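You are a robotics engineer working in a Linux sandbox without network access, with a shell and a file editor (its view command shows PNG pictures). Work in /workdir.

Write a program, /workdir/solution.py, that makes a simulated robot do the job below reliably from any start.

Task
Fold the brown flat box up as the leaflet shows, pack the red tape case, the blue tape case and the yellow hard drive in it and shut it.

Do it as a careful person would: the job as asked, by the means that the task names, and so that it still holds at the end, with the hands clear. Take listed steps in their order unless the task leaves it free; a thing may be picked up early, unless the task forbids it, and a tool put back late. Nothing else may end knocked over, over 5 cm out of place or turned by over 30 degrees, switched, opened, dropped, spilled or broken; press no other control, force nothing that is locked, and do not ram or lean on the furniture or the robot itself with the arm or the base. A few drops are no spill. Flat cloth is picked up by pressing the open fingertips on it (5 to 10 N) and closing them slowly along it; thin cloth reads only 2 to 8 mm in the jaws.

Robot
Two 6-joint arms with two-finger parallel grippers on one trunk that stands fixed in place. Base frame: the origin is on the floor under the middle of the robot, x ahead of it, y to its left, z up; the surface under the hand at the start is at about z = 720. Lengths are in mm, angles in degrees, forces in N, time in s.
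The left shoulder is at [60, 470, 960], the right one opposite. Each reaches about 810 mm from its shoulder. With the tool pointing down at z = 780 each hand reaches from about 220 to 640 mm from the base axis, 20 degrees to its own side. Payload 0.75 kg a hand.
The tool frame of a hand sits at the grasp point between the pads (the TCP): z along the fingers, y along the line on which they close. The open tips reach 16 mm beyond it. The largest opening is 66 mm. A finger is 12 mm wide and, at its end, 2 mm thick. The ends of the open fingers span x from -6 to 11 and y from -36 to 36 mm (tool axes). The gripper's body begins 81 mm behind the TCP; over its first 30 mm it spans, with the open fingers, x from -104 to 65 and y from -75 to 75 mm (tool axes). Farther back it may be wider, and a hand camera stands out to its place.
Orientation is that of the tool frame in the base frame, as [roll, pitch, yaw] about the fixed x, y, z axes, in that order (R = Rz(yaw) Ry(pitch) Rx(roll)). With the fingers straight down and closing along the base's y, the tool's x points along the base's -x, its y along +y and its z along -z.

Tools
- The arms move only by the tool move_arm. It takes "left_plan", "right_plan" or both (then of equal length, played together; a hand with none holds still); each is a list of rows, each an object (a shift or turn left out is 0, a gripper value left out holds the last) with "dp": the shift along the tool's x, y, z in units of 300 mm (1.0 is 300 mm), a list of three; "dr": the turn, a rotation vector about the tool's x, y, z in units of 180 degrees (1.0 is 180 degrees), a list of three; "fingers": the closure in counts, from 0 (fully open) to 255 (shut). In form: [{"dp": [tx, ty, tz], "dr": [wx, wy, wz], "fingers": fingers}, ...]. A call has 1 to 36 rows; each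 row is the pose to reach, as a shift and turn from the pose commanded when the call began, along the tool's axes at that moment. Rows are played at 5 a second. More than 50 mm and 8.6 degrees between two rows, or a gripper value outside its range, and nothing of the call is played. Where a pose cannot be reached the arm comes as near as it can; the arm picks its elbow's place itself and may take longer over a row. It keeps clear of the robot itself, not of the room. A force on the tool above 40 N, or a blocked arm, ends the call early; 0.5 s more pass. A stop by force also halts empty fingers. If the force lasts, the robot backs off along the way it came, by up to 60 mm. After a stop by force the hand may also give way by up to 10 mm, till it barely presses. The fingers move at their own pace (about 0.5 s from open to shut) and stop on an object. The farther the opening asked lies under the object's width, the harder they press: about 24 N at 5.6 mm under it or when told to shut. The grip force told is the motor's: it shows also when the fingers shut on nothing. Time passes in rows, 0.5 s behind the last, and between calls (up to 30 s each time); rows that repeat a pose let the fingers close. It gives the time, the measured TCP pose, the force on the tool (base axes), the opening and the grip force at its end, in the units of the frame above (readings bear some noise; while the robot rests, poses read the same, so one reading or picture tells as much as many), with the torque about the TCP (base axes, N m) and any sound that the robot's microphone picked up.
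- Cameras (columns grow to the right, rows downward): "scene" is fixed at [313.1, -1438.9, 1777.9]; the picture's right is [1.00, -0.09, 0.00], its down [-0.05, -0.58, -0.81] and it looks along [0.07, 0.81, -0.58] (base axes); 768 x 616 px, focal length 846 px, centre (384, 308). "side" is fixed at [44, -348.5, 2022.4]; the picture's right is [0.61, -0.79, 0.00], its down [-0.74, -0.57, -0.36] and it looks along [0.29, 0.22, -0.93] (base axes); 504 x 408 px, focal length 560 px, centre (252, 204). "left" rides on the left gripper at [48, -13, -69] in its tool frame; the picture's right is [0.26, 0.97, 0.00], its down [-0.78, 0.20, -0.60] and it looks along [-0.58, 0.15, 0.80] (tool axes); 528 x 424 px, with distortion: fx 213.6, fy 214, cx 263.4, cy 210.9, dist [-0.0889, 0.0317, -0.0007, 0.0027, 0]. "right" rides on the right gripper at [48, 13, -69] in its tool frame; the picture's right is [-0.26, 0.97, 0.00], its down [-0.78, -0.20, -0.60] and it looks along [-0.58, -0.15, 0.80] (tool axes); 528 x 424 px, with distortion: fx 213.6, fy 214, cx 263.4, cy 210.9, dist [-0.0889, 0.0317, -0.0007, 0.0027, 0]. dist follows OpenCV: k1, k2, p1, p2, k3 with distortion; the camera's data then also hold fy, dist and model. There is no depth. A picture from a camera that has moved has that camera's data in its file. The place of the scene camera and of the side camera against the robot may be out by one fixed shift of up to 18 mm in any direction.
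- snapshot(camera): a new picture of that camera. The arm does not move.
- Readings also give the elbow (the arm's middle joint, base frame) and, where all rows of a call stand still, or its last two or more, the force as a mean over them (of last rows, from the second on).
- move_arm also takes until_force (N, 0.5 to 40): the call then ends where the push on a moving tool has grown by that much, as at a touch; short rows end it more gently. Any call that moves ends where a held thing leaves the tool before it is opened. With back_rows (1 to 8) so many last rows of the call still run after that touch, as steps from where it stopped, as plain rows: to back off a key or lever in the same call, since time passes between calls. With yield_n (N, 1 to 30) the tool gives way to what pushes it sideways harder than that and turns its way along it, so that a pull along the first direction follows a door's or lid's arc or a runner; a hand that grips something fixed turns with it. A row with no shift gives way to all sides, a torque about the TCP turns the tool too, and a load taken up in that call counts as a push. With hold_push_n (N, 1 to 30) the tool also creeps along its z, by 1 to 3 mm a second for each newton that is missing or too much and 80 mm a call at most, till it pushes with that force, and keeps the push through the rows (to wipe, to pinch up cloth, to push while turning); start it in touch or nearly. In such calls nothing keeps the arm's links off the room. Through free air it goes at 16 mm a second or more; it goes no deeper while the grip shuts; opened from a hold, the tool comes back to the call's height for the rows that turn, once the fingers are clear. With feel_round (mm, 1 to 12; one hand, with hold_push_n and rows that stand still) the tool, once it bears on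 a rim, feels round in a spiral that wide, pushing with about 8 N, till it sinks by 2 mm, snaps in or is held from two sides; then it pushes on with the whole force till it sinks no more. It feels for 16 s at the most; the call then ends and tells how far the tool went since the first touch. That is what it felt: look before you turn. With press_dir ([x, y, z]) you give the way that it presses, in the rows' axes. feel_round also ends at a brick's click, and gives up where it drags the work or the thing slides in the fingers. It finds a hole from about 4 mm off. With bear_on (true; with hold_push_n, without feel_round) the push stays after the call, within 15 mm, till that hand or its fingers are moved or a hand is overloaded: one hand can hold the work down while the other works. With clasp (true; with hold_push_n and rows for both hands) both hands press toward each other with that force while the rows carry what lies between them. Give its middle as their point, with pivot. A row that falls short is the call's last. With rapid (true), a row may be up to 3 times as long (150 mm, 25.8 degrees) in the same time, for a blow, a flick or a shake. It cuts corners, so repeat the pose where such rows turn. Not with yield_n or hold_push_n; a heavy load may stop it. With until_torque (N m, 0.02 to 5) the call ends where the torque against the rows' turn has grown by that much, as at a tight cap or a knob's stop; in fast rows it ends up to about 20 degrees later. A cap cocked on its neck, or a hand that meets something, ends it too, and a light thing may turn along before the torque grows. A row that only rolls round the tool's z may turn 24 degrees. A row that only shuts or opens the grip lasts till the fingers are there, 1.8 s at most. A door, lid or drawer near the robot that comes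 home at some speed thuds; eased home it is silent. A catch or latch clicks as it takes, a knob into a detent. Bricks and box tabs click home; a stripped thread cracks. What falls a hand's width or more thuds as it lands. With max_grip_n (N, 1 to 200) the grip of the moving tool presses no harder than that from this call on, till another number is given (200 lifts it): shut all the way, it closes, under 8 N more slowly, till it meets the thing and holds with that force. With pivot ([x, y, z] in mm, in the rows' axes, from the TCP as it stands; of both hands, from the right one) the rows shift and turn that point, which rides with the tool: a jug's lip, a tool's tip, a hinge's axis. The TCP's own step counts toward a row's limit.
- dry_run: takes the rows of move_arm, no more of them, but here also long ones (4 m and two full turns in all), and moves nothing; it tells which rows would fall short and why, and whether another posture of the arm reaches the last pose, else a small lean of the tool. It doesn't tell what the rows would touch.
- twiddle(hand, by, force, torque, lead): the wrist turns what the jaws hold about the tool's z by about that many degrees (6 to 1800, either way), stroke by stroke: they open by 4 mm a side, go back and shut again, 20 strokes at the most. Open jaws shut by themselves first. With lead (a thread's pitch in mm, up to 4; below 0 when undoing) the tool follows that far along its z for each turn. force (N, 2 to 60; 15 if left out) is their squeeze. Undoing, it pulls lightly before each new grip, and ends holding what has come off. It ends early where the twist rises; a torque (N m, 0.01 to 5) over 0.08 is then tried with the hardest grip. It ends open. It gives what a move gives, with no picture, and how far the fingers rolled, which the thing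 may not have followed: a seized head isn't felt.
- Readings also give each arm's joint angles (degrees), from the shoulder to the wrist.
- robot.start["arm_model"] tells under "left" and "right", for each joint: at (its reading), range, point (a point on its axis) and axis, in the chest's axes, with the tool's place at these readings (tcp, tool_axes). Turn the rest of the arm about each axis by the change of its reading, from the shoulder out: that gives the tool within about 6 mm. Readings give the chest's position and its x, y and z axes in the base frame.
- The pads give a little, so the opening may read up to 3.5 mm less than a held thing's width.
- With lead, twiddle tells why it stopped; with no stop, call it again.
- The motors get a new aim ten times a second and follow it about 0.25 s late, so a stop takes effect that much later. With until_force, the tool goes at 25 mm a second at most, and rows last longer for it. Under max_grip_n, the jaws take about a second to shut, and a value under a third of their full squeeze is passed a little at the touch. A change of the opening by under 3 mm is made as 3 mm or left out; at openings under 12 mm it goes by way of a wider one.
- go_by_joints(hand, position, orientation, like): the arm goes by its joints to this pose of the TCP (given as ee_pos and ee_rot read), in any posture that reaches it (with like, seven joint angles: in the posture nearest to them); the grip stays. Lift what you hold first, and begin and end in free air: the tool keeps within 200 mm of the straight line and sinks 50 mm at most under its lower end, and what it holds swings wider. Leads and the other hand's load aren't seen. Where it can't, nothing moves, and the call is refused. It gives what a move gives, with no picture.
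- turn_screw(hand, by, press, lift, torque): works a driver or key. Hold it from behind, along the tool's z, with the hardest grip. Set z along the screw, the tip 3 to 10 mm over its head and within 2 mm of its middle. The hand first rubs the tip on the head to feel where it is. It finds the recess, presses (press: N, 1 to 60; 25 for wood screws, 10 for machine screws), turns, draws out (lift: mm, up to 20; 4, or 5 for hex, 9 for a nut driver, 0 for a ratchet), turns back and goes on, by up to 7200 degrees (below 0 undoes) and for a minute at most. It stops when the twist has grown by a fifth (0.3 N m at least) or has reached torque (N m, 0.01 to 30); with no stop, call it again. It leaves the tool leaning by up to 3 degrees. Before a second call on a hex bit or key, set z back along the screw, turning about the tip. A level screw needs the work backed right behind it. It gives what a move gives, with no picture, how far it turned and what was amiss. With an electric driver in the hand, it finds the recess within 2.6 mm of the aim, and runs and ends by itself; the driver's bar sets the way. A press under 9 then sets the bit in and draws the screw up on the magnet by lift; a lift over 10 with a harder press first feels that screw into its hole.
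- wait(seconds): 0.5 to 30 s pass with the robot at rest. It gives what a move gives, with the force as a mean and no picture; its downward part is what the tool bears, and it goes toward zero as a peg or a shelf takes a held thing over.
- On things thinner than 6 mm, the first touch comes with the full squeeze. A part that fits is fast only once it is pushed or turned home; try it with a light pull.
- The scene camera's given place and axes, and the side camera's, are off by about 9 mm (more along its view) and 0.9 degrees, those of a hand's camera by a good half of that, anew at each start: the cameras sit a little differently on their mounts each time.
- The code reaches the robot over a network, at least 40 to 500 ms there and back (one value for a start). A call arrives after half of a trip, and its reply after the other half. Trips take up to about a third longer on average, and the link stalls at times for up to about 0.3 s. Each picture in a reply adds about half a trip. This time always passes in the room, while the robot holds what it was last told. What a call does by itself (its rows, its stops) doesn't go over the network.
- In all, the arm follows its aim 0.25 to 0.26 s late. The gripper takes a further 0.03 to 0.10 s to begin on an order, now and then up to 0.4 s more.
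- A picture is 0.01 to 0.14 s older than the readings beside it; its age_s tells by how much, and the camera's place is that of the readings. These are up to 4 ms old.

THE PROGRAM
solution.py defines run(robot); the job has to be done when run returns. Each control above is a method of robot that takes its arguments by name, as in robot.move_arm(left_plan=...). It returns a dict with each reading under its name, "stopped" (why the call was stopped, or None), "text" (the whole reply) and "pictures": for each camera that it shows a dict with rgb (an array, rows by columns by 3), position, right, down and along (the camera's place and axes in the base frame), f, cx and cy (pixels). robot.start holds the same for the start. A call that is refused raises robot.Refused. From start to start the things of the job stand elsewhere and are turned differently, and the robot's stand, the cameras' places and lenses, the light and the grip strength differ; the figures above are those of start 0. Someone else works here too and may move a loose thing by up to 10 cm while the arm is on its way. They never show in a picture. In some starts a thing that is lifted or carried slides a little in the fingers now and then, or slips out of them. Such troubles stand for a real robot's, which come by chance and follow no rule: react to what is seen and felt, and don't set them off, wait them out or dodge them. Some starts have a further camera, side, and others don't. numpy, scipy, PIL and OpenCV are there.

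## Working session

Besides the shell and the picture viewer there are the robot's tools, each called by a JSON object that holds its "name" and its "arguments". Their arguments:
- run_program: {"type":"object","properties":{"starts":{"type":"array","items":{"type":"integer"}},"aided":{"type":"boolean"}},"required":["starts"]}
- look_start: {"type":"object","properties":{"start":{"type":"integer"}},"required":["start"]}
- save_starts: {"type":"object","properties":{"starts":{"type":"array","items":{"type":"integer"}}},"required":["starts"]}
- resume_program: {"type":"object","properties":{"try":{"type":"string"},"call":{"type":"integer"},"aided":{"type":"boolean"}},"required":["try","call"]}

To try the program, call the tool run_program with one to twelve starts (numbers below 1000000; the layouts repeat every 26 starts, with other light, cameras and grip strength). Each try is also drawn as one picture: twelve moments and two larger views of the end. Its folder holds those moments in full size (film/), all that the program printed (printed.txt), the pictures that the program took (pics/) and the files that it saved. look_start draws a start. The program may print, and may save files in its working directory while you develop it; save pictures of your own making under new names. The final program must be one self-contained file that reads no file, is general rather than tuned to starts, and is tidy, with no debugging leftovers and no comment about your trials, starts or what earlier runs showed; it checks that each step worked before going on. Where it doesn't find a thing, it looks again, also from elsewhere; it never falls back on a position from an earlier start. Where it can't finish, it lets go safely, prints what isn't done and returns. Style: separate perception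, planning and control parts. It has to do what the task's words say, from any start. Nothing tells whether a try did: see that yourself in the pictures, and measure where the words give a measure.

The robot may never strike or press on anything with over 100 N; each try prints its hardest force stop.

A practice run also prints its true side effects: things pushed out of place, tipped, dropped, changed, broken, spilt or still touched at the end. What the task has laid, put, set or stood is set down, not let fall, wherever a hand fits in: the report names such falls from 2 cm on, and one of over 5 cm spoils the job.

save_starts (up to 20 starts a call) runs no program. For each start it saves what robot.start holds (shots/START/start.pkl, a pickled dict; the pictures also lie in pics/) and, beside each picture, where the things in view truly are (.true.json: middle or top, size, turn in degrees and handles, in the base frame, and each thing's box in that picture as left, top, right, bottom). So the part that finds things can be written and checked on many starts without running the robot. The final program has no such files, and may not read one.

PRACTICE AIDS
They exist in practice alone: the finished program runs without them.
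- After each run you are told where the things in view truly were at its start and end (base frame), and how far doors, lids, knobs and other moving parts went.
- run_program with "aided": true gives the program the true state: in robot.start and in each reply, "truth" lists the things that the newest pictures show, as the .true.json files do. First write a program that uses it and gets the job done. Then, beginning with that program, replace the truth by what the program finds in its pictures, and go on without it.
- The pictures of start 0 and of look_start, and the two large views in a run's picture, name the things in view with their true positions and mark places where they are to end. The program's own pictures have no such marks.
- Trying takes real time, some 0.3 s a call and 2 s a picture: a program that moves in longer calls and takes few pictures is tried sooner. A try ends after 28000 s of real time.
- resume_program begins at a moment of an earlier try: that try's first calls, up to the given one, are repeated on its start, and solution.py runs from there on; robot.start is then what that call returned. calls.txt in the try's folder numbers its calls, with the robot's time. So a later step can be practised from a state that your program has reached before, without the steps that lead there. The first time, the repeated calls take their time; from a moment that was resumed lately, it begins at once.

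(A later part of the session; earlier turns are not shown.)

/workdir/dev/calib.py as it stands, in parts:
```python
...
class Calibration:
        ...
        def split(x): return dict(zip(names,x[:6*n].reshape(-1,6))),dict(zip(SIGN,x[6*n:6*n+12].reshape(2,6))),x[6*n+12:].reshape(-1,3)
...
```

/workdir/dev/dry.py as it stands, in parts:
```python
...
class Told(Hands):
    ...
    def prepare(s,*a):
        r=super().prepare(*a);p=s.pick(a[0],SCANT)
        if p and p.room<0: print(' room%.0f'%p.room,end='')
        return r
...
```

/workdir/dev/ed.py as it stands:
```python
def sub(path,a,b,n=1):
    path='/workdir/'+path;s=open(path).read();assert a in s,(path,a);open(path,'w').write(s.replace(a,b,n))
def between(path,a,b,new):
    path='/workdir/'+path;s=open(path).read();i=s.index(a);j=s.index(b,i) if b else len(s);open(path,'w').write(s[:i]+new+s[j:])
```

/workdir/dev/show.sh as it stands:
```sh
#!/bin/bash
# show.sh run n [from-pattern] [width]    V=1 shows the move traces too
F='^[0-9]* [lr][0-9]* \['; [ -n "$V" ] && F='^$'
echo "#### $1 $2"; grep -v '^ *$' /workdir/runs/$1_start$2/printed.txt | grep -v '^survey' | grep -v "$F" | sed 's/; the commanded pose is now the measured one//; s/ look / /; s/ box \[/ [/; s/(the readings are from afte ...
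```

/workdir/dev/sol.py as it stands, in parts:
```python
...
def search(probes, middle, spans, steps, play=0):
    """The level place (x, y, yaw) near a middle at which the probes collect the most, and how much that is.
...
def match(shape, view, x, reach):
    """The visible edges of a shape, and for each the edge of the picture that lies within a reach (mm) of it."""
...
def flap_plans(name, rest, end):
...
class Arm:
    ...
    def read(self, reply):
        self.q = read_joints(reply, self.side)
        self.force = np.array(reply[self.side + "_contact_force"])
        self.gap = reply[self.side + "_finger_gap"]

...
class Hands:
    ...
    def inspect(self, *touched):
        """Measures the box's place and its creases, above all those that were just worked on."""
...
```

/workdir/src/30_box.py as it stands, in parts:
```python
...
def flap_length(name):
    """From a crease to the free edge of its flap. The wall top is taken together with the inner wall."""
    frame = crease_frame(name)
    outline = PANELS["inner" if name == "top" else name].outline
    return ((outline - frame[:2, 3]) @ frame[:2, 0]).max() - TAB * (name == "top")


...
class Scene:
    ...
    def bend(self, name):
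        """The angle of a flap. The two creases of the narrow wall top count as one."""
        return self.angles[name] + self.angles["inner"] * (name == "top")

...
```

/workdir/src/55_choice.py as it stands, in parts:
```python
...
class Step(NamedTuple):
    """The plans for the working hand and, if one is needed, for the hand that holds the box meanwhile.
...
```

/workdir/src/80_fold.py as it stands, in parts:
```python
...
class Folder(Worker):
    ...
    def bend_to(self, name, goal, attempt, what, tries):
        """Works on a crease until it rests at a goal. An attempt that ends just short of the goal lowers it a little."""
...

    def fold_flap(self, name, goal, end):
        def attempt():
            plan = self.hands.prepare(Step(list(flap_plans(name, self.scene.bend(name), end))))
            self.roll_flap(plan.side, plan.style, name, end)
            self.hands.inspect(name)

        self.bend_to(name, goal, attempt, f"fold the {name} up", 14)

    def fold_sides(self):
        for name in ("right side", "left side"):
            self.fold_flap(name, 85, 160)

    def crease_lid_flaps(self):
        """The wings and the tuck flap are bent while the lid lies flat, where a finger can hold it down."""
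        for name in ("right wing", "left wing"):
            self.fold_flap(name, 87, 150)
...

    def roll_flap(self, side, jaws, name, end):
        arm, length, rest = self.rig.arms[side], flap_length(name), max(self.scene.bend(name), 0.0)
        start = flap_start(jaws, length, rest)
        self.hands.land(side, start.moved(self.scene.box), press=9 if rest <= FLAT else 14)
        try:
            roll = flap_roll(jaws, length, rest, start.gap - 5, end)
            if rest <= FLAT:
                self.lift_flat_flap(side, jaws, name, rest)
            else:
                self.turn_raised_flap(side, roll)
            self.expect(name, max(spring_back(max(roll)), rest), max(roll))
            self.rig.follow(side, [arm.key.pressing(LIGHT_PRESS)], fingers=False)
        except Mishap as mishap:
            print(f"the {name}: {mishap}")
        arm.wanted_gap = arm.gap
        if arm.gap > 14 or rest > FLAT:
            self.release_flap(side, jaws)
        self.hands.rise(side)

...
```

```bash
cd /workdir; sed -n 1,175p src/50_motions.py
```

```text
# ======================================================================================================
# Planning: the motions of the hands, in the frame of the thing they work on
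# ======================================================================================================

NO_PUSH = np.zeros(3)
HOVER = 55.0


class Key(NamedTuple):
    """A moment of a motion: the tool's pose, its opening, and the force that the tip at tool y = 'at' exerts."""
    pose: np.ndarray
    gap: float
    push: np.ndarray = NO_PUSH
    at: float = 0.0

    def moved(self, T):
        return self._replace(pose=T @ self.pose, push=T[:3, :3] @ self.push)

    def above(self, height):
        return self._replace(pose=raised(self.pose, height), push=NO_PUSH)

    def pressing(self, force):
        return self._replace(push=-UP * force)

    def toward(self, other, t):
        return Key(blend(self.pose, other.pose, t), *(a + (b - a) * t for a, b in zip(self[1:], other[1:])))


def backed_off(key, distance):
    return Key(key.pose @ pose([0, 0, -distance]), key.gap)


class Plan(NamedTuple):
    """One way to do a step: the hand, the keys it passes (the first is where it hovers), what made them, and
    the panels that it must not touch."""
    side: str
    keys: list
    cost: float = 0.0
    style: object = None
    avoid: tuple = ()


class Jaws(NamedTuple):
    """Open jaws across a crease. Points are (out, up) from the crease; a positive tilt leans the hand inward."""
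    crease: np.ndarray
    flip: int
    lean: float

    def inner_at(self, point, tilt, gap, push=(0, 0)):
        across = np.array([cos(tilt), 0, sin(tilt)])
        middle = np.array([point[0], 0, point[1] + 6 * abs(sin(self.lean))]) + across * gap / 2
        R = axes([sin(tilt), 0, -cos(tilt)], across * self.flip) @ ry(self.lean * self.flip)
        return Key(tips_at(middle, R), gap, np.array([push[0], 0.0, push[1]]), -self.flip * gap / 2).moved(self.crease)

    def outer_at(self, point, tilt, gap, push=(0, 0)):
        return self.inner_at(np.subtract(point, gap * heading(tilt)), tilt, gap, push)._replace(at=self.flip * gap / 2)

    def between(self, inner, outer, press=0.0):
        span = np.subtract(outer, inner)
        return self.inner_at(inner, atan2(span[1], span[0]), np.linalg.norm(span), (0, -press))


def jaw_styles(crease, alongs, leans=(0, 15, -15)):
    """The ways to set jaws across a crease, each with its cost; the first place along it is the best."""
    for along, flip, lean in itertools.product(alongs, (1, -1), leans):
        yield Jaws(crease_frame(crease, along), flip, lean), abs(along - alongs[0]) / 15 + abs(lean) / 3


def on_flap(radius, angle):
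    """A point of a flap's outer face."""
    return np.array([0, CARD / 2]) + radius * heading(angle) + CARD / 2 * heading(angle - 90)


# ---- one flap, one hand: the inner fingertip holds the box down and the outer one turns the flap

PRESS, LIGHT_PRESS = 19.0, 11.0
FLAT = 10.0         # up to this angle a flap's edge has to be pinched at the very tip
MOST_TILT = 49.0
FLAP_PLACES = {"side": (0, 30, -30), "wing": (205,), "tuck": (0, 40, -40), "top": (0, 20, -20)}


def flap_start(jaws, length, rest):
    """Jaws round a flap: one tip inside the crease, the other at the table beyond the flap's edge."""
    outer = on_flap(length, rest)[0] + 5
    return jaws.between((-7, CARD), (outer, 0)) if rest <= FLAT else jaws.between((max(outer - 64, -length), CARD), (outer, 2))


def flap_roll(jaws, length, rest, gap, end):
    """The hand rolls about the inner tip and closes, so that the flap's edge keeps its place on the outer finger.

    'gap' is the opening at which that finger meets the edge. Gives the keys of the roll by the flap's angle.
    """
    inner = np.array([on_flap(length, rest)[0] - gap, CARD])
    first, end = length * sin(rest) - 2 * (rest > FLAT), rest + 46 if rest <= FLAT else end
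    keys, tilt = {}, 0.0
    for angle in np.linspace(rest, end, int((end - rest) / 5) + 2):
        span = on_flap(length, angle) - inner
        depth = np.interp(angle, [rest, rest + 50], [first, min(first, -0.75 * inner[0], 0.35 * length)])
        sticking = atan2(span[1], span[0]) - np.degrees(np.arcsin(min(depth / np.linalg.norm(span), 1)))
        if sticking > MOST_TILT and angle < 98:
            break
        tilt = min(max(sticking, tilt), MOST_TILT) if keys else sticking
        gap, normal = span @ heading(tilt) - 0.078 * (span @ heading(tilt + 90)), heading(angle - 90)
        if angle - tilt > 80:
            gap = max(gap, (on_flap(0, angle) - inner) @ normal / (heading(tilt) @ normal))
        keys[angle] = jaws.inner_at(inner, tilt, gap, (-4, -PRESS - 2) if rest <= FLAT else (0, -PRESS))
    return keys


def flap_release(jaws, tool, gap):
    """From a tool pose and opening, the jaws open and right themselves while the inner tip holds the box.

    A fingertip that is lifted off at a steep slant takes the card along. The fingers are quicker than the arm,
    so each opening comes one key late.
    """
    inner, outer = apply(inv(jaws.crease) @ tool, TIP + np.outer([-1, 1], [0, jaws.flip * max(gap, 1) / 2, 0]))
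    tilt, steps = atan2(*(outer - inner)[[2, 0]]), np.linspace(0, 1, int(OPEN - gap) // 7 + 3)
    keys = [jaws.inner_at((inner[0], CARD), np.interp(t, [0.4, 1], [tilt, min(tilt, 28)]), gap + (OPEN - gap) * t,
                          (0, -LIGHT_PRESS)) for t in steps]
    return [key._replace(gap=earlier.gap) for earlier, key in zip(keys[:1] + keys, keys + keys[-1:])]


def flap_plans(name, rest, end):
    length = flap_length(name)
    for jaws, cost in jaw_styles(name, FLAP_PLACES[name.split()[-1]]):
        start = flap_start(jaws, length, rest)
        roll = list(flap_roll(jaws, length, rest, start.gap - 5, end).values())
        free = flap_release(jaws, roll[-1].pose, roll[-1].gap)[-1]
        keys = [start.above(HOVER), start, *roll[::-5][::-1], free.above(HOVER)]
        yield from (Plan(side, keys, cost, jaws) for side in SIDES)


# ---- shut fingers as a stick: to hold the box down, to drag it, to shut the lid

def stick_styles(tilts, spins=(0, 90, 180, 270), bearings=range(0, 360, 45)):
    """Orientations of a shut hand that leans by a tilt toward a bearing, each with its cost."""
    for tilt in tilts:
        for bearing, spin in itertools.product(bearings if tilt else (0, 45), spins):
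            yield rz(bearing) @ ry(tilt) @ DOWN @ rz(spin), tilt / 10


def stick_on(point, R):
    """A shut hand whose tip just touches this point of a level face."""
    return Key(tips_at(np.asarray(point, float) + UP * 6 * abs(R[2, 0]), R), 0.0)


HOLD = 13.0


def hold_plans(places, sides=SIDES):
    """A stick on the box's floor, or on its front while that lies flat. The first place is the best."""
    for place in places:
        rank = np.linalg.norm(np.subtract(place, places[0])) / 25
        for R, cost in stick_styles((0, 22, 38)):
            key, walls = stick_on([*place, CARD], R), WALLS[:2 if place[1] < -70 else None]
            yield from (Plan(side, [key.above(HOVER + 15), key], cost + rank, None, walls) for side in sides)


# ---- an ear: jaws astride it turn with it. They push it low down, or the side wall would tip and jam it

EAR_END = 128.0


def ear_way(name, style, angles):
    across, along = -1 if "left" in name else 1, -1 if "front" in name else 1
    (lean, flip), keys = style, []
    outward = lambda angle: np.array([across * cos(angle), along * sin(angle), 0])
    for angle in angles:
        R = lean @ axes(-UP, flip * outward(min(max(angle, 0.4 * angle - 5), 15 + 0.66 * angle)))
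        gap = np.interp(angle, [-20, 20, 60, 100], [42, 28, 26, max(14, 44 * np.hypot(*lean[:2, 2]))])
        outer = np.array([101.5 * across, 73.2 * along, 9 + 6 * abs(R[2, 0])]) + 43 * outward(angle + 90) + 1.5 * outward(angle)
        keys.append(Key(tips_at(outer - flip * R[:, 1] * gap / 2, R), gap))
    return keys
```

```bash
cd /workdir/dev; V=1 ./show.sh 074 72 '^== s2' 130 | grep -v ' [lr][124] .*g5[0-9]/[01] $' | sed -n '2,75p' | cut -c1-110
```

```text
== s2 at call 437 t 834.6
443 l4 [21 -173 10][22 -113 13] F[2 -2 1] g60/0 ls=86 lfe=88
444 l1 [20 -171 9][20 -111 12] F[3 -2 1] g60/0 
445 l4 [18 -172 3][18 -113 6] F[-2 5 15] g59/0 B399,-41,178 
446 l1 [18 -167 3][18 -114 6] F[0 1 17] g53/10 B399,-38,178 
447 l4 [18 -167 6][18 -117 5] F[2 -5 22] g50/11 to=3
448 l9 [15 -156 36][15 -124 10] F[2 -12 25] g41/0 B397,-43,176 rs=92 rfe=100
449 l2 [15 -158 38][15 -124 10] F[-2 -1 9] g44/0 
450 l7 [16 -183 37][14 -125 7] F[-6 6 8] g65/0 rfe=90
455 t866 *to=1   
460 l2 [19 -171 57][20 -111 60] F[-4 4 -2] g60/0 
461 l4 [21 -173 9][22 -113 12] F[2 -2 1] g60/0 
462 l1 [19 -171 9][19 -111 13] F[2 -2 1] g60/0 
464 l1 [18 -167 3][18 -114 5] F[-1 0 16] g52/10 B396,-40,176 
465 l4 [18 -167 6][18 -117 6] F[2 -6 23] g50/9 to=6
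466 l9 [13 -158 37][13 -126 12] F[1 -12 27] g41/0 B395,-47,176 
467 l2 [13 -160 40][14 -126 13] F[-1 -1 12] g43/0 
468 l7 [15 -184 36][14 -126 6] F[-7 6 8] g66/0 to=2
473 t900 *to=4   
478 l2 [18 -170 57][19 -110 60] F[2 -2 2] g60/0 
479 l4 [19 -170 10][19 -110 14] F[1 -2 1] g60/0 
480 l1 [18 -171 9][18 -111 12] F[0 1 2] g60/0 
481 l1 [22 -174 7][22 -114 10] F[-3 3 -3] g60/0 
482 l1 [21 -173 9][21 -113 12] F[-1 -1 -4] g60/0 
484 l1 [18 -167 4][18 -116 6] F[-1 0 16] g51/10 B394,-43,177 
485 l4 [17 -166 6][18 -119 5] F[1 -5 22] g48/10 to=7
486 l9 [15 -158 38][15 -129 13] F[3 -13 28] g38/0 B391,-52,175 in=4
487 l2 [16 -161 41][15 -129 14] F[2 -5 7] g42/0 
488 l7 [17 -186 36][15 -129 6] F[-7 6 7] g65/0 B389,-52,175 to=1
493 t935 *to=7   [388. -52. 175.]
500 r4 [-87 36 31][-112 36 32] F[-1 -1 1] g25/0 to=5
501 r2 [-87 37 20][-112 37 21] F[1 1 0] g25/0 
502 r3 [-100 37 20][-102 37 20] F[4 6 3] g2/21 B386,-52,175 ls=91
503 r2 [-100 37 26][-102 37 26] F[-5 -7 -3] g2/21 B374,-36,168 tilt2 
504 r2 [-88 38 27][-113 38 28] F[-1 -2 -2] g25/0 
510 t962   
516 l2 [17 -169 57][18 -110 61] F[2 -2 1] g60/0 
517 l4 [18 -170 11][18 -110 14] F[1 0 2] g60/0 
518 l1 [20 -172 8][20 -112 11] F[1 1 1] g60/0 
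519 l1 [20 -173 8][21 -113 11] F[-3 3 -4] g60/0 
520 l1 [19 -173 8][20 -113 11] F[-3 3 -2] g60/0 
521 l4 [21 -174 3][21 -114 6] F[2 1 19] g60/1 
522 l1 [21 -166 3][20 -115 6] F[3 -1 20] g52/10 B375,-32,168 
523 l4 [20 -166 7][20 -116 6] F[4 -5 24] g50/10 
524 l9 [13 -159 42][14 -130 15] F[4 -15 33] g39/0 B372,-40,166 
525 l2 [14 -161 44][14 -130 15] F[-1 -3 13] g43/0 
526 l7 [15 -186 36][14 -128 6] F[-7 6 7] g65/0 B368,-38,167 to=1
531 t1002 *to=8   [366. -38. 167.]
536 l2 [20 -172 55][21 -112 58] F[2 -1 1] g60/0 to=5
537 l4 [21 -173 9][22 -113 12] F[2 -1 2] g60/0 
538 l1 [18 -171 9][18 -111 12] F[2 -3 1] g60/0 
539 l1 [19 -173 9][19 -113 12] F[-2 2 -3] g60/0 
541 l1 [18 -166 3][18 -115 6] F[-1 0 20] g52/9 B368,-34,167 
542 l4 [18 -166 7][18 -116 5] F[2 -5 22] g50/9 to=8 in=6
543 l9 [13 -157 42][13 -127 15] F[4 -14 30] g40/0 B365,-40,166 
544 l2 [14 -159 44][13 -128 16] F[-3 -2 14] g43/0 
545 l7 [15 -184 37][13 -126 7] F[-7 5 8] g65/0 B362,-39,166 to=2
550 t1037 *to=9   [360. -39. 166.]
555 l2 [20 -172 55][20 -113 58] F[0 -1 1] g60/0 
556 l4 [20 -173 7][20 -113 10] F[3 -2 2] g60/0 
557 l1 [18 -171 8][18 -112 10] F[-2 2 -4] g60/0 
558 l1 [19 -173 10][19 -113 13] F[-2 2 -2] g60/0 
559 l4 [20 -174 4][20 -114 7] F[1 1 18] g60/0 
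560 l1 [20 -166 4][20 -115 6] F[3 -2 21] g52/11 B363,-35,166 
561 l4 [20 -166 7][20 -116 6] F[5 -6 25] g50/9 to=8
562 l9 [13 -149 36][12 -117 7] F[-1 -2 20] g43/0 B356,-37,165 
563 l2 [13 -150 38][13 -116 7] F[0 -1 1] g46/0 B355,-35,165 
564 l6 [14 -175 37][13 -117 7] F[-5 4 9] g65/0 
569 t1073 *to=10   [354. -35. 165.]
574 l4 [21 -174 10][21 -108 11] F[2 -2 2] g66/0 
575 l1 [18 -171 11][18 -105 12] F[2 -2 2] g66/0 
576 l1 [19 -173 10][20 -108 11] F[-4 2 -3] g66/0 
577 l1 [20 -173 10][21 -107 11] F[-4 4 -3] g66/0 
578 l4 [20 -173 5][20 -107 6] F[-1 2 19] g66/0 
```

```bash
cd /workdir; cat src/60_control.py
```

```text
# ======================================================================================================
# Control
# ======================================================================================================

STIFFNESS = np.array([5.5, 3.4, 3.9, 1.6, 2.0, 1.0])    # N m for a degree


def droop(side, q, load=np.zeros(6)):
    """How far each joint rests beyond its command, and how far friction holds it back, in degrees.

    Pressing down takes weight off the shoulder, and friction with it.
    """
    reach = np.linalg.norm((chain(side, q)[1] - SHOULDER[side])[:2])
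    relief = np.clip(1 - load[1] / 7.5, 0.5, 1)
    return (np.array([0, 0.175 + 0.0026 * reach, 0.41, 0, 0, 0]),
            np.array([0.18, (0.025 + 0.0026 * reach) * relief, 0.46, 0.26, 0.33, 0.25]))


def read_pose(reply, side):
    R = Rotation.from_euler("xyz", reply[side + "_ee_rot"], degrees=True).as_matrix()
    return pose(reply[side + "_ee_pos"], R)


def read_joints(reply, side):
    """The six joint angles, refined by the tool's pose, which is read more finely."""
    q = np.delete(np.array(reply[side + "_joint angles"], float), 2)
    fine = joints_for(side, read_pose(reply, side), q)
    return fine if fine is not None and np.abs(fine - q).max() < 0.6 else q


class Row(NamedTuple):
    """What one hand is told for a fifth of a second."""
    command: np.ndarray
    gap: float

    def seen_from(self, start):
        step = inv(start) @ self.command
        return {"dp": list(step[:3, 3] / 300), "dr": list(rotvec(step[:3, :3]) / 180),
                "fingers": int(round(np.clip(255 * (1 - self.gap / OPEN), 0, 255)))}


def playable(rows, last):
    """The rows of one call, with long ones divided, and how many of the given rows are done before each."""
    plan, done = [], [0]
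    for index, row in enumerate(rows):
        count = 1 + int(max(max(np.divide(apart(last[side], row[side].command), (48, 8.3))) for side in row))
        plan += [{side: Row(blend(last[side], command, i / count), gap) for side, (command, gap) in row.items()}
                 for i in range(1, count + 1)]
        done += [index] * (count - 1) + [index + 1]
        last = {side: row[side].command for side in row}
    return plan[:36], done


def harmless(reply):
    """Card that slides out of the jaws is no reason to stop, and neither is a pose that is all but reached."""
    if reply["stopped"]:
        return "left the tool" in reply["stopped"]
    shortfalls = re.findall(r"short by ([\d.]+) mm and ([\d.]+) deg", reply["text"])
    return bool(shortfalls) and (np.array(shortfalls, float) < [2, 5]).all()


class Arm:
    """One arm's readings, and the commands that make its soft joints reach a key."""

    def __init__(self, side, start):
        self.side = side
        self.offset = np.zeros(6)       # true joint angles less read ones
        self.read(start)
        self.wanted_gap = OPEN
        self.give_up()

    def read(self, reply):
        self.q = read_joints(reply, self.side)
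        self.force = np.array(reply[self.side + "_contact_force"])
        self.gap = reply[self.side + "_finger_gap"]

    def give_up(self):
        """Takes the arm as it stands for the aim."""
        self.aim, self.command = self.q.copy(), tool_pose(self.side, self.q - droop(self.side, self.q)[0])
        self.sense, self.load, self.push, self.at = np.zeros(6), np.zeros(6), NO_PUSH, 0.0

    @property
    def joints(self):
        return self.q + self.offset

    @property
    def pose(self):
        return tool_pose(self.side, self.joints)

    @property
    def key(self):
        return Key(tool_pose(self.side, self.aim + self.offset), self.wanted_gap, self.push, self.at)

    @property
    def shape(self):
        return ArmShape.at(self.side, [self.joints], self.gap)

    @property
    def miss(self):
        """How far the fingertips stand from where they should."""
        return apply(self.pose, TIP) - apply(self.key.pose, TIP)

    def row_for(self, key, fingers):
        q = joints_for(self.side, key.pose, self.aim + self.offset)
        if q is None or (q < JOINT_RANGE[:, 0] + 2).any() or (q > JOINT_RANGE[:, 1] - 2).any():
            raise Mishap(f"a pose is out of the {self.side} hand's reach")
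        torque = jacobian(self.side, q, TIP + [0, key.at, 0]).T @ key.push * np.degrees(1e-3)
        self.push, self.at, self.wanted_gap = key.push, key.at, key.gap if fingers else self.wanted_gap
        return Row(tool_pose(self.side, self.command_for_joints(q, torque / STIFFNESS)), self.wanted_gap)

    def command_for_joints(self, q, load):
        q = q - self.offset
        self.sense = np.clip(self.sense + (q + load - self.aim - self.load) / 0.15, -1, 1)
        self.aim, self.load = q, load
        sag, friction = droop(self.side, q, load)
        return q + load - sag + friction * self.sense

    def corrected_command(self):
        """The command that takes out what is left of each joint's error."""
        error = np.where(np.abs(self.aim - self.q) < 0.08, 0.0, self.aim - self.q)
        sag, friction = droop(self.side, self.aim, self.load)
        onward = joints_for(self.side, self.command, self.q) + error
        back = self.aim + self.load - sag + 0.8 * friction * np.sign(error)
        command = np.where(error * self.sense < 0, back, onward)
        self.sense = np.where(error != 0, np.sign(error), self.sense)
        return command


class Rig:
    """The robot's calls: keys in, rows out. A call that is stopped or refused raises Mishap."""

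    def __init__(self, robot):
        self.robot = robot
        self.arms = {side: Arm(side, robot.start) for side in SIDES}
        self.heard = ""

    def call(self, name, **arguments):
        try:
            reply = getattr(self.robot, name)(**arguments)
        except self.robot.Refused as refusal:
            raise Mishap(f"{name} was refused: {refusal}") from None
        if "left_ee_pos" in reply:
            for arm in self.arms.values():
                arm.read(reply)
        self.heard += " ".join(line for line in reply["text"].lower().splitlines() if line.startswith("heard"))
        return reply

    def picture(self, camera):
        return self.call("snapshot", camera=camera)["pictures"][camera]

    def send(self, side):
        """Takes an arm to its command by the joints. Gives the reason if it was stopped."""
        T = self.arms[side].command
        like = np.insert(joints_for(side, T, self.arms[side].aim), 2, 0)
        return self.call("go_by_joints", hand=side, position=list(T[:3, 3]), like=list(like),
                         orientation=list(Rotation.from_matrix(T[:3, :3]).as_euler("xyz", degrees=True)))["stopped"]

    def resume(self, moving):
        """A stop leaves both arms with commands that no reading shows. Sets known ones, first for an arm at rest."""
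        for side in sorted(SIDES, key=lambda side: side in moving):
            with contextlib.suppress(Mishap):
                self.send(side)

    def abandon(self, moving):
        for side in moving:
            self.arms[side].give_up()
        self.resume(moving)

    def jump(self, side, q):
        """Goes by the joints, through free air."""
        arm = self.arms[side]
        arm.command, arm.push = tool_pose(side, arm.command_for_joints(q, np.zeros(6))), NO_PUSH
        try:
            if stop := self.send(side):
                raise Mishap(f"the {side} arm was stopped: {stop}")
        except Mishap:
            self.abandon([side])
            raise

    def follow(self, side, keys, **options):
        self.follow_both({side: keys}, **options)

    def follow_both(self, ways, step=12.0, turn=7.0, dwell=0, fingers=True, **options):
        """Moves the hands in time through their keys (in the base frame), by about 'step' mm and 'turn' degrees a row."""
        rows, arms = [], {side: copy.copy(self.arms[side]) for side in ways}
        for keys in zip(*ways.values()):
            legs = [(arm, arm.key, key) for arm, key in zip(arms.values(), keys)]
            size = max(max(*np.divide(apart(last.pose, key.pose), (step, turn)), np.linalg.norm(key.push - last.push) / 7)
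                       for _, last, key in legs)
            count = int(np.ceil(max(size, 1) - 0.05))
            for t in np.arange(1, count + 1) / count:
                rows.append({arm.side: arm.row_for(last.toward(key, t), fingers) for arm, last, key in legs})
        for side, arm in arms.items():
            vars(self.arms[side]).update(vars(arm))
        self.play(rows + rows[-1:] * dwell, **options)

    def grip(self, side, gap, force=200, rows=3):
        arm = self.arms[side]
        arm.wanted_gap = gap
        self.play([{side: Row(arm.command, gap)}] * rows, max_grip_n=force)

    def settle(self, side, within=1.5):
        """Takes out the error that friction leaves. A larger one means that something is in the way."""
        arm = self.arms[side]
        for _ in range(3):
            if within < np.linalg.norm(arm.miss) < 16:
                self.play([{side: Row(tool_pose(side, arm.corrected_command()), arm.wanted_gap)}])

    def play(self, rows, carrying=False, **options):
        """Plays rows, each a Row for every hand that moves."""
        arms, stops = [self.arms[side] for side in rows[0]], 0
        while rows:
            plan, done = playable(rows, {arm.side: arm.command for arm in arms})
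            plans = {arm.side + "_plan": [row[arm.side].seen_from(arm.command) for row in plan] for arm in arms}
            try:
                reply = self.call("move_arm", **plans, **options)
                stop = reply["stopped"] or "out of reach" * ("out of reach" in reply["text"])
                if stop and (carrying or stops > 3 or not harmless(reply)):
                    raise Mishap(f"a move ended early: {stop}")
            except Mishap:
                self.abandon(list(plan[0]))
                raise
            stopped_in = re.search(r"row (\d+)", stop)
            played = min(int(stopped_in[1]), len(plan)) if stopped_in else len(plan)
            for arm in arms:
                arm.command = plan[played - 1][arm.side].command
            if stop:
                self.resume(list(plan[0]))
            rows = rows[done[played]:]
            stops += bool(stop)
```

```bash
cd /workdir/dev; cat > /tmp/m1.py <<'E'
import re,glob,sys
rows=[]
for f in sorted(glob.glob('/workdir/runs/07[234]_*/printed.txt')):
    L=[l for l in open(f).read().split('\n') if l.strip() and not l.startswith('TEXT')]
    last={}
    for i,l in enumerate(L):
        m=re.match(r'(\d+) ([lr])1 \[(.*?)\]\[(.*?)\] F\[(.*?)\] g(\d+)/(9|10|11|12|8) ',l)
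        if m and re.match(r'\d+ [lr][234] ',L[i+1]) and re.match(r'\d+ [lr](8|9|10|11|12) ',L[i+2]) and int(m[6])>35:
            res=next((x for x in L[i+3:i+12] if '*' in x),'');r=re.search(r'\*(\w+)=(-?\d+)(?:\((-?\d+)\))?',res)
            if not r: continue
            def tip(l):
                m=re.match(r'(\d+) \w+ \[(.*?)\]\[(.*?)\] F\[(.*?)\] g(\d+)/(\d+)',l);a,b=[list(map(int,m[k].split())) for k in (2,3)];ax=0 if r[1] in('rs','ls','rw','lw') else 1
                a,b=sorted((a,b),key=lambda p:abs(p[ax]));cre={'rs':101.5,'ls':101.5,'rw':97,'lw':97,'tu':262.5,'to':119.4}[r[1]]
                return '%3.0f z%2d/%2d g%s/%-2s Fz%2s'%(abs(a[ax])-cre,a[2],b[2],m[5],m[6],m[4].split()[2])
            rows.append((r[1][-1] if r[1] in('rs','ls','rw','lw') else r[1],int(r[3] or r[2]),'%s %s %s | %s | %s | %s -> %s'%(f[14:25].replace('start',''),r[1],m[2],tip(l),tip(L[i+1]),tip(L[i+2]),r[3] or r[2])))
for k in ('to','s','w','tu'):
    R=[r for r in rows if r[0]==k];print(k,len(R),sorted(r[1] for r in R))
    for r in R:
        if k=='to' or r[1]<12: print('  ',r[2])
E
python3 /tmp/m1.py; cat /tmp/dryreal.txt | cut -c1-260
```

```text
to 43 [1, 1, 3, 4, 4, 5, 6, 7, 7, 7, 7, 7, 8, 8, 8, 8, 9, 9, 9, 9, 9, 10, 10, 10, 10, 10, 10, 10, 11, 12, 12, 12, 13, 14, 15, 16, 17, 17, 18, 18, 20, 21, 22]
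   073_53 to r |  -6 z 3/ 1 g54/10 Fz20 |  -6 z 3/ 4 g54/9  Fz17 |  -6 z 4/35 g51/2  Fz22 -> 8
   073_53 to r |  -6 z 3/ 1 g53/10 Fz20 |  -6 z 3/ 4 g52/10 Fz20 |   3 z 4/33 g45/0  Fz20 -> 14
   073_55 to l |  -4 z 5/ 3 g52/10 Fz16 |  -4 z 5/ 6 g52/9  Fz23 |  -2 z10/38 g44/0  Fz26 -> 4
   073_55 to l |  -6 z 5/ 3 g54/9  Fz17 |  -6 z 5/ 6 g53/11 Fz22 |  -3 z 6/34 g47/0  Fz21 -> 6
   073_55 to l |  -5 z 5/ 3 g53/10 Fz16 |  -4 z 5/ 6 g52/10 Fz21 |  -2 z 6/34 g45/0  Fz22 -> 8
   073_55 to l |  -5 z 5/ 3 g52/9  Fz15 |  -5 z 5/ 6 g52/10 Fz20 |  -4 z 6/37 g47/0  Fz22 -> 17
   073_58 to r |  -8 z 3/ 0 g53/9  Fz19 |  -8 z 3/ 3 g53/10 Fz18 |  -8 z 4/35 g50/6  Fz20 -> 10
   073_59 to r |  -4 z 5/ 2 g53/9  Fz18 |  -4 z 4/ 5 g52/9  Fz18 |   5 z 5/31 g41/0  Fz26 -> 7
   073_59 to r |  -3 z 4/ 2 g51/9  Fz17 |  -2 z 4/ 5 g50/9  Fz19 |   2 z 5/36 g45/0  Fz21 -> 17
   073_60 to r |  -6 z 3/ 0 g53/9  Fz16 |  -6 z 3/ 4 g52/9  Fz18 |  -6 z 4/35 g50/6  Fz20 -> 10
   073_60 to r |  -5 z 3/ 0 g51/9  Fz17 |  -5 z 3/ 4 g50/9  Fz19 |  -0 z 4/35 g44/0  Fz21 -> 18
   073_62 to l |  -5 z 4/ 2 g53/9  Fz14 |  -5 z 4/ 5 g52/10 Fz22 |  -3 z 8/36 g45/0  Fz26 -> 7
   073_62 to l |  -5 z 5/ 2 g52/9  Fz16 |  -4 z 5/ 6 g51/9  Fz22 |  -4 z 7/36 g45/0  Fz21 -> 8
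   073_62 to l |  -6 z 5/ 2 g52/10 Fz19 |  -5 z 5/ 6 g51/10 Fz23 |  -3 z 6/36 g45/0  Fz23 -> 9
   073_62 to l |  -6 z 5/ 2 g52/9  Fz18 |  -6 z 5/ 6 g52/9  Fz24 |  -3 z 6/37 g45/0  Fz22 -> 10
   073_62 to l |  -5 z 5/ 2 g51/9  Fz14 |  -4 z 5/ 6 g50/10 Fz21 |  -2 z 7/38 g45/0  Fz24 -> 16
   073_63 to r |  -4 z 2/-1 g52/9  Fz16 |  -4 z 1/ 2 g52/10 Fz17 |  -4 z 3/33 g49/7  Fz16 -> 9
   073_63 to r |  -5 z 2/-1 g53/10 Fz17 |  -5 z 2/ 3 g52/9  Fz17 |  -6 z 3/35 g49/0  Fz18 -> 21
   073_64 to r |  -8 z 2/-1 g55/9  Fz18 |  -7 z 2/ 3 g55/9  Fz17 |  -8 z 3/34 g52/2  Fz22 -> 10
   073_67 to r |  -6 z 3/ 0 g53/9  Fz16 |  -6 z 3/ 3 g52/9  Fz17 |  -6 z 4/35 g50/6  Fz18 -> 10
   074_54 to r |  -6 z 2/-1 g53/11 Fz17 |  -6 z 2/ 3 g53/10 Fz17 |  -7 z 3/34 g50/4  Fz20 -> 12
   074_57 to r |  -7 z 2/ 0 g55/9  Fz17 |  -7 z 2/ 3 g54/9  Fz18 |  -7 z 3/34 g51/2  Fz22 -> 9
   074_57 to r |  -5 z 2/ 0 g52/9  Fz17 |  -5 z 3/ 4 g51/9  Fz18 |   2 z 4/35 g44/0  Fz21 -> 18
   074_61 to r |  -6 z 2/ 0 g53/11 Fz18 |  -6 z 3/ 4 g53/11 Fz17 |  -6 z 4/35 g50/5  Fz24 -> 9
   074_61 to r |  -5 z 2/ 0 g52/11 Fz19 |  -5 z 2/ 4 g51/10 Fz17 |   1 z 4/35 g45/0  Fz20 -> 20
   074_68 to r |  -5 z 2/-1 g53/9  Fz17 |  -5 z 2/ 3 g53/9  Fz18 |  -6 z 3/34 g50/3  Fz25 -> 10
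   074_68 to r |  -6 z 2/-1 g53/9  Fz18 |  -6 z 2/ 3 g52/9  Fz17 |  -7 z 3/36 g48/0  Fz24 -> 22
   074_69 to l |  -6 z 4/ 1 g54/9  Fz15 |  -6 z 4/ 5 g53/10 Fz24 |   1 z 8/36 g46/0  Fz27 -> 3
   074_69 to l |  -5 z 4/ 1 g53/9  Fz15 |  -5 z 4/ 5 g53/9  Fz22 |   6 z13/40 g45/0  Fz29 -> 1
   074_69 to l |  -4 z 4/ 1 g52/9  Fz15 |  -4 z 4/ 5 g52/8  Fz18 |   2 z13/41 g44/0  Fz30 -> 5
   074_69 to l |  -5 z 4/ 2 g52/9  Fz17 |  -5 z 4/ 5 g52/10 Fz24 |  -2 z 6/34 g46/0  Fz22 -> 7
   074_69 to l |  -5 z 5/ 2 g52/9  Fz17 |  -4 z 5/ 5 g51/9  Fz20 |  -4 z 6/35 g45/0  Fz21 -> 7
   074_69 to l |  -7 z 4/ 2 g54/10 Fz15 |  -6 z 4/ 5 g53/9  Fz22 |  -6 z 5/35 g49/0  Fz23 -> 15
   074_70 to r |  -6 z 1/-1 g52/10 Fz17 |  -6 z 1/ 2 g52/10 Fz17 |  -7 z 3/33 g50/4  Fz18 -> 12
   074_72 to l |  -5 z 6/ 3 g53/10 Fz17 |  -2 z 5/ 6 g50/11 Fz22 |   5 z10/36 g41/0  Fz25 -> 1
   074_72 to l |  -5 z 5/ 3 g52/10 Fz16 |  -2 z 6/ 6 g50/9  Fz23 |   7 z12/37 g41/0  Fz27 -> 4
   074_72 to l |  -3 z 6/ 4 g51/10 Fz16 |  -0 z 5/ 6 g48/10 Fz22 |  10 z13/38 g38/0  Fz28 -> 7
   074_72 to l |  -4 z 6/ 3 g52/10 Fz20 |  -3 z 6/ 7 g50/10 Fz24 |  11 z15/42 g39/0  Fz33 -> 8
   074_72 to l |  -4 z 6/ 3 g52/9  Fz20 |  -3 z 5/ 7 g50/9  Fz22 |   8 z15/42 g40/0  Fz30 -> 9
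   074_72 to l |  -4 z 6/ 4 g52/11 Fz21 |  -3 z 6/ 7 g50/9  Fz25 |  -2 z 7/36 g43/0  Fz20 -> 10
   074_73 to r |  -6 z 3/ 0 g53/9  Fz16 |  -5 z 3/ 4 g53/9  Fz18 |  -5 z 4/35 g50/2  Fz21 -> 12
   074_75 to r |  -6 z 2/ 0 g54/9  Fz18 |  -6 z 2/ 3 g53/10 Fz17 |  -5 z 3/34 g50/6  Fz21 -> 11
   074_82 to r |  -5 z 2/-1 g52/9  Fz17 |  -4 z 2/ 2 g52/9  Fz17 |  -3 z 3/33 g48/3  Fz19 -> 13
s 46 [0, 0, 2, 2, 4, 9, 13, 14, 15, 16, 16, 16, 17, 17, 17, 17, 17, 17, 17, 17, 18, 18, 18, 18, 18, 18, 18, 18, 18, 19, 19, 19, 19, 19, 19, 19, 19, 19, 19, 19, 20, 20, 20, 21, 22, 29]
   074_68 ls r |  -4 z 4/ 1 g47/8  Fz17 |  -4 z 3/ 4 g46/10 Fz21 |  -6 z 4/29 g40/0  Fz23 -> 9
   074_69 ls r |  -6 z 4/ 2 g49/10 Fz19 |  -6 z 4/ 5 g48/8  Fz20 |  -8 z 5/31 g43/0  Fz18 -> 4
   074_72 rs r |  -8 z 2/-1 g50/10 Fz16 |  -8 z 2/ 2 g50/9  Fz21 |  -8 z 3/29 g43/0  Fz23 -> 0
   074_72 rs r |  -8 z 2/-1 g49/10 Fz13 |  -6 z 2/ 2 g49/10 Fz19 |  -8 z 3/28 g41/0  Fz23 -> 2
   074_72 ls r |  -4 z 4/ 2 g47/10 Fz19 |  -2 z 5/ 5 g46/11 Fz21 |  -4 z 5/29 g38/0  Fz24 -> -0
   074_72 ls r |  -4 z 5/ 2 g48/10 Fz20 |  -2 z 5/ 5 g45/10 Fz21 |  -4 z 5/29 g38/0  Fz22 -> 2
w 37 [2, 13, 15, 16, 17, 17, 18, 18, 18, 18, 18, 18, 18, 18, 18, 18, 18, 18, 18, 18, 19, 19, 19, 19, 19, 19, 19, 19, 20, 20, 20, 20, 20, 20, 20, 20, 21]
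   074_75 lw r |  -5 z 1/-1 g40/9  Fz14 |  -5 z 1/ 1 g40/9  Fz16 |  -4 z 3/22 g32/0  Fz16 -> 2
tu 22 [2, 4, 4, 19, 19, 19, 20, 20, 20, 20, 20, 20, 20, 21, 21, 21, 21, 22, 22, 22, 23, 23]
   073_67 tu r |  -6 z 2/-1 g42/10 Fz16 |  -6 z 2/ 2 g41/9  Fz16 |  -4 z 3/22 g33/0  Fz23 -> 4
   074_75 tu r |  -6 z 1/-2 g42/9  Fz13 |  -6 z 1/ 1 g42/9  Fz19 |  -4 z 2/22 g33/0  Fz22 -> 2
   074_82 tu r |  -6 z 0/-2 g43/9  Fz12 |  -6 z 1/ 0 g42/9  Fz12 |  -4 z 2/21 g34/0  Fz23 -> 4
```

```bash
cd /workdir/dev; cat > /tmp/e1.py <<'E'
from ed import *
between('src/80_fold.py','''    def fold_flap(self, name, goal, end):''','''    def fold_sides(self):''','''    def fold_flap(self, name, goal, end):
        """Where pinching the edge of a flat flap has gained little, the next attempt takes it for a raised one."""
        def attempt():
            nonlocal stalled
            before = self.scene.bend(name)
            rest = max(before, FLAT + 1 if stalled and before > FLAT / 2 else 0.0)
            plan = self.hands.prepare(Step(list(flap_plans(name, rest, end))))
            self.roll_flap(plan.side, plan.style, name, rest, end)
            self.hands.inspect(name)
            stalled = rest <= FLAT and self.scene.bend(name) < before + 8

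        stalled = False
        self.bend_to(name, goal, attempt, f"fold the {name} up", 20)

''')
sub('src/80_fold.py','''    def roll_flap(self, side, jaws, name, end):
        arm, length, rest = self.rig.arms[side], flap_length(name), max(self.scene.bend(name), 0.0)
''','''    def roll_flap(self, side, jaws, name, rest, end):
        arm, length = self.rig.arms[side], flap_length(name)
''')
E
PYTHONPATH=.:$PYTHONPATH python3 /tmp/e1.py; sed -n '/def fold_flap/,/def crease_lid/p' ../src/80_fold.py; cat /tmp/dryreal.txt | cut -c1-300; cat ../src/00_head.py ../src/45_eyes.py
```

```text
    def fold_flap(self, name, goal, end):
        """Where pinching the edge of a flat flap has gained little, the next attempt takes it for a raised one."""
        def attempt():
            nonlocal stalled
            before = self.scene.bend(name)
            rest = max(before, FLAT + 1 if stalled and before > FLAT / 2 else 0.0)
            plan = self.hands.prepare(Step(list(flap_plans(name, rest, end))))
            self.roll_flap(plan.side, plan.style, name, rest, end)
            self.hands.inspect(name)
            stalled = rest <= FLAT and self.scene.bend(name) < before + 8

        stalled = False
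        self.bend_to(name, goal, attempt, f"fold the {name} up", 20)

    def fold_sides(self):
        for name in ("right side", "left side"):
            self.fold_flap(name, 85, 160)

    def crease_lid_flaps(self):
073_start53  0 ok sim 990 cpu 49 in: r>386,-96,173| wall: r>341,-111,189 r>327,-91,173| flaps: r>357,-91,197| ears: r>363,-84,189
073_start55  0 FAIL sim 0 cpu 0  File "/workdir/dev/dry.py", line 81, in dry|    try: step()|         ~~~~^^|  File "/workdir/dev/sol.py", line 2611, in fold_sides|    self.fold_flap(name, 85, 160)|    ~~~~~~~~~~~~~~^^^^^^^^^^^^^^^|  File "/workdir/dev/sol.py", line 2607, in fold_flap|    self.bend_
"""Folds a flat mailer box up, packs three things in it and shuts it, with two soft arms.

The file has five parts: models (geometry, arms, box), perception, planning, control, and the job.
Lengths are in mm, angles in degrees, forces in N.
"""
import contextlib
import copy
import functools
import heapq
import itertools
import re
from dataclasses import dataclass, field, replace
from typing import NamedTuple

import cv2
import numpy as np
from scipy.ndimage import maximum_filter
from scipy.optimize import least_squares
from scipy.spatial.distance import cdist
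from scipy.spatial.transform import Rotation


class Mishap(Exception):
    """A step did not go as planned; it may be tried again after a fresh look."""


class OutOfReach(Mishap):
    """No motion for a step is within the arms' reach."""


class Stuck(Exception):
    """The job cannot go on."""
# ======================================================================================================
# Perception: calibration, and keeping the scene up to date
# ======================================================================================================

def camera_pose(picture):
    u, _, vt = np.linalg.svd(np.array([picture["right"], picture["down"], picture["along"]], float).T)
    return pose(picture["position"], u @ vt)


class Calibration:
    """The joints' offsets and the cameras' mounts, fitted to pictures of the flat blank together with its place."""

    def __init__(self, start):
        self.mounts = {name: (inv(read_pose(start, name)) if name in SIDES else np.eye(4)) @ camera_pose(picture)
                       for name, picture in start["pictures"].items()}
        self.rows = {key: row for row, key in enumerate([*self.mounts, *(side + " joints" for side in SIDES)])}
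        self.spread = np.array([np.repeat([3.5, 0.35] if name in SIDES else [12, 0.7], 3) for name in self.mounts] + [[1.5] * 6] * 2)
        self.errors, self.sightings = np.zeros(self.spread.shape), []

    def offset(self, side):
        return self.errors[self.rows[side + " joints"]]

    def count(self, camera):
        return sum(name == camera for name, *_ in self.sightings)

    def camera(self, name, joints):
        mount = self.mounts[name] @ shift_of(self.errors[self.rows[name]])
        return tool_pose(name, joints[name] + self.offset(name)) @ mount if name in SIDES else mount

    def add(self, name, joints, seen, information):
        """Takes in a camera's pose in the blank's frame, as fitted to one picture."""
        covariance = np.linalg.inv(information + 1e-6 * np.eye(6)) + np.diag(np.repeat([0.5, 0.1] if name in SIDES else [0.3, 0.02], 3) ** 2)
        self.sightings.append((name, joints, seen, np.linalg.cholesky(np.linalg.inv(covariance)).T))

    def solve(self, box):
        """Gives the pose of the blank, from a guess."""
        def misfits(x):
            self.errors = x[3:].reshape(-1, 6)
            return np.concatenate([(self.errors / self.spread).ravel()] + [
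                weight @ numbers_of(inv(lying(x[:3]) @ seen) @ self.camera(name, joints)) for name, joints, seen, weight in self.sightings])

        x = least_squares(misfits, np.concatenate([place_of(box), self.errors.ravel()]), loss="soft_l1", f_scale=2.0).x
        self.errors = x[3:].reshape(-1, 6)
        return lying(x[:3])


class Shot(NamedTuple):
    """A picture, with the read joint angles and openings of both arms."""
    name: str
    picture: dict
    joints: dict
    gaps: dict


class Eyes:
    """Takes pictures and writes what they show into the scene."""

    def __init__(self, rig, scene, start):
        self.rig, self.scene, self.calibration = rig, scene, Calibration(start)
        self.survey = [self.shot(name, picture) for name, picture in start["pictures"].items()]
        self.fixed = [name for name in start["pictures"] if name not in SIDES]
        self.greys = {name: [] for name in start["pictures"]}
        self.last_angles, self.box_lost = dict(scene.angles), False
        for shot in self.survey:
            self.learn_grey(shot)

    def shot(self, name, picture=None):
        picture, arms = picture or self.rig.picture(name), self.rig.arms
        return Shot(name, picture, {side: arms[side].q for side in SIDES}, {side: arms[side].gap for side in SIDES})

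    def view(self, shot):
        grey = np.median(self.greys[shot.name] or [np.zeros(2)], 0)
        view = View(shot.name, shot.picture, self.calibration.camera(shot.name, shot.joints), grey)
        solids = [block.corners for block in (STAND, self.scene.bystanders.get("leaflet", STAND))]
        for side in SIDES:
            solids += arm_solids(side, shot.joints[side] + self.calibration.offset(side), shot.gaps[side])[:2 if side == shot.name else None]
        view.hide(solids, 9 if shot.name in SIDES else 4)
        return view

    def views_of(self, point):
        """New views from the fixed cameras, and from the hands' cameras that face a point."""
        joints = {side: arm.q for side, arm in self.rig.arms.items()}
        def faces(side):
            local = apply(inv(self.calibration.camera(side, joints)), point)
            return np.linalg.norm(local) < min(1.9 * local[2], 480) and local[1] < 0.5 * local[2]
        return [self.view(self.shot(name)) for name in [*filter(faces, SIDES), *filter(self.calibration.count, self.fixed)]]

    # ---- the first look round

    def begin_survey(self):
        """Forgets the pictures so far, and starts again from new ones."""
        self.survey, self.calibration.sightings = [self.shot(name) for name in self.calibration.mounts], []

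    def survey_views(self, hidden=()):
        """The views of the look round, without some panels. They come one at a time, as they fill much memory."""
        for view in map(self.view, self.survey):
            if hidden:
                view.hide([block.corners for block in self.scene.panel_blocks(hidden)], 4)
            yield view

    def learn_grey(self, shot):
        """Notes the tint that a camera gives the table, which is the least warm of the large things on it."""
        view = self.view(shot)
        pixels = view.project(grid(range(230, 700, 10), range(-500, 350, 10), [TABLE]))
        pixels = pixels[view.sample(view.known * view.lit, pixels) > 0.95].astype(int)
        if len(pixels) > 200:
            tints = view.tint[pixels[:, 1], pixels[:, 0]] + np.median(self.greys[shot.name] or [np.zeros(2)], 0)
            self.greys[shot.name].append(np.median(tints[np.argsort(tints.sum(1))][len(tints) // 20:len(tints) * 2 // 5], 0))

    def find_blank(self):
        """Searches the whole table for the flat blank and for the leaflet. Tells whether the blank is there."""
        views, shape, x = [self.view(shot) for shot in self.survey], BoxShape(), BoxShape.numbers(Scene())
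        x[:3] = 450, -100, 180
        self.scene.box = lying(search(shape.probes(x, views, 14), x[:3], (220, 400, 180), (15, 15, 7.5), play=2)[0])
        self.find_leaflet()
        seen = [self.calibrate(shot) for shot in self.survey]
        self.find_leaflet()
        return any(seen)

    def find_leaflet(self):
        self.scene.bystanders.pop("leaflet", None)
        if leaflet := find_leaflet(self.survey_views, place_of(self.scene.box)):
            self.scene.bystanders["leaflet"] = leaflet

    def sight_blank(self, shot):
        """The pose of a picture's camera in the blank's frame, and the fit that gave it."""
        view, shape = self.view(shot), BoxShape()
        x, _ = find_box(shape, [view], BoxShape.numbers(self.scene), (54, 54, 8) if shot.name in SIDES else (135, 135, 8))
        view.slack = np.repeat([30, 5] if shot.name in SIDES else [20, 1], 3)
        found = fit(shape, [view], x, np.full(len(x), 1e-3), (16, 10, 6, 3, 2))
        return inv(lying(x[:3])) @ found.cameras[0], found

    def calibrate(self, shot):
        """Improves the calibration by a picture of the flat blank. Tells whether the picture showed it."""
        seen, found = self.sight_blank(shot)
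        if found.found < max(50, 0.55 * found.sought):
            return False
        self.calibration.add(shot.name, shot.joints, seen, found.information[-6:, -6:])
        self.scene.box = self.calibration.solve(self.scene.box)
        for side, arm in self.rig.arms.items():
            arm.offset = self.calibration.offset(side)
        self.learn_grey(shot)
        return True

    def calibrate_by(self, *cameras):
        for name in cameras:
            self.survey.append(self.shot(name))
            self.calibrate(self.survey[-1])

    def calibrated(self):
        return all(self.calibration.count(side) >= 4 for side in SIDES)

    def blank_stayed(self):
        """Whether the blank lies in the same place in all pictures from each fixed camera."""
        for name in self.fixed:
            views, x = [self.view(shot) for shot in self.survey if shot.name == name], BoxShape.numbers(self.scene)
            places = [x[:3] for x, score in (find_box(BoxShape(), [view], x, (110, 110, 24)) for view in views) if score > 25]
            if places and np.ptp(places, axis=0).max() > 7:
                return False
        return True

    def map_table(self):
        """Places the leaflet, the items and the other things from all the pictures of the look round."""
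        self.survey = [shot for shot in self.survey if self.calibration.count(shot.name)]
        self.find_leaflet()
        colourful = lambda view: sum((colour * view.known).sum() ** 0.5 for colour in view.colours.values())
        views = heapq.nlargest(5, (view for view in self.survey_views() if view.name in SIDES), key=colourful)
        views += map(self.view, {shot.name: shot for shot in self.survey if shot.name in self.fixed}.values())
        for name in ITEM_SIZES:
            self.place_item(name, views)
        self.scene.edge = find_edge(self.survey_views(PANELS))
        self.scene.bystanders.update(find_bystanders(self.survey_views(PANELS), self.scene))

    # ---- the box

    def check_box(self, views):
        """Measures the box's place. Tells whether the views show it folded as it was."""
        found = locate_box(views, BoxShape.numbers(self.scene), NAMES)
        if found:
            self.scene.move_box(lying(found.x[:3]))
        return bool(found)

    def study_box(self, views, touched, wide=False):
        """Measures the box's place and its creases. Tells whether the views leave no doubt about those touched."""
        scene, x = self.scene, BoxShape.numbers(self.scene)
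        scene.worked |= {name for name in CREASES for other in touched
                         if other in (name, PANELS[name].parent) or name == PANELS[other].parent}
        if wide:
            x, _ = find_box(BoxShape(), views, x, (216, 216, 100))
        steady = [name for name in NAMES if name not in carried_by(*touched)]
        found = locate_box(views, x, steady) or locate_box(views, x, NAMES) or wide and locate_box(views, x, BODY)
        self.box_lost = not found
        if not found:
            return False
        guesses = [np.array([*found.x[:3], *angles.values()]) for angles in self.likely_angles(touched)]
        loose = (scene.worked - scene.fast).union(touched)
        x, lead = read_creases(seen_by(views, found), guesses, touched, loose)
        found = fit(BoxShape(), views, x, np.array([3, 3, 1] + [6 if name in loose else 0.1 for name in CREASES]), (4, 2, 2))
        scene.move_box(lying(found.x[:3]))
        scene.angles.update(zip(CREASES, found.x[3:]))
        self.last_angles = dict(scene.angles)
        return lead > 3

    def likely_angles(self, touched):
        """How the creases may rest after some were worked on: as expected, as before, or in between."""
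        expected = self.scene.angles
        if touched == FRONT:
            return [expected] + [{**expected, **dict(zip(FRONT, rest))} for rest in FRONT_RESTS]
        return [{name: angle + (self.last_angles[name] - angle) * share for name, angle in expected.items()}
                for share in ((0, 0.5, 1) if len(touched) > 1 else (0,))]

    # ---- the items

    def place_item(self, name, views):
        """Finds an item near where it was, or else anywhere on the table. Tells whether the views show it."""
        if name in self.scene.packed:
            self.check_box(views)
        scene, shape = self.scene, ItemShape(name, BoxShape.poses(BoxShape.numbers(self.scene)))
        last = [place_of(scene.items[name])] if name in scene.items else []
        for middle, spans in [(place[:2], (40, 40)) for place in last] + [((470, -40), (280, 500))]:
            found = shape.find(views, last, middle, spans)
            support = CARD if scene.within_box(found.x) else BOARD * (found.x[3] > TABLE + 4)
            found = shape.levelled(views, found, TABLE + support)
            if shape.shown(views, found):
                turned = any(abs(wrap(found.x[2] - place[2])) > 90 for place in last)
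                scene.set_item(name, shape.poses(found.x)[0] @ pose(R=rz(180 * turned)))
                return True
        return False
```

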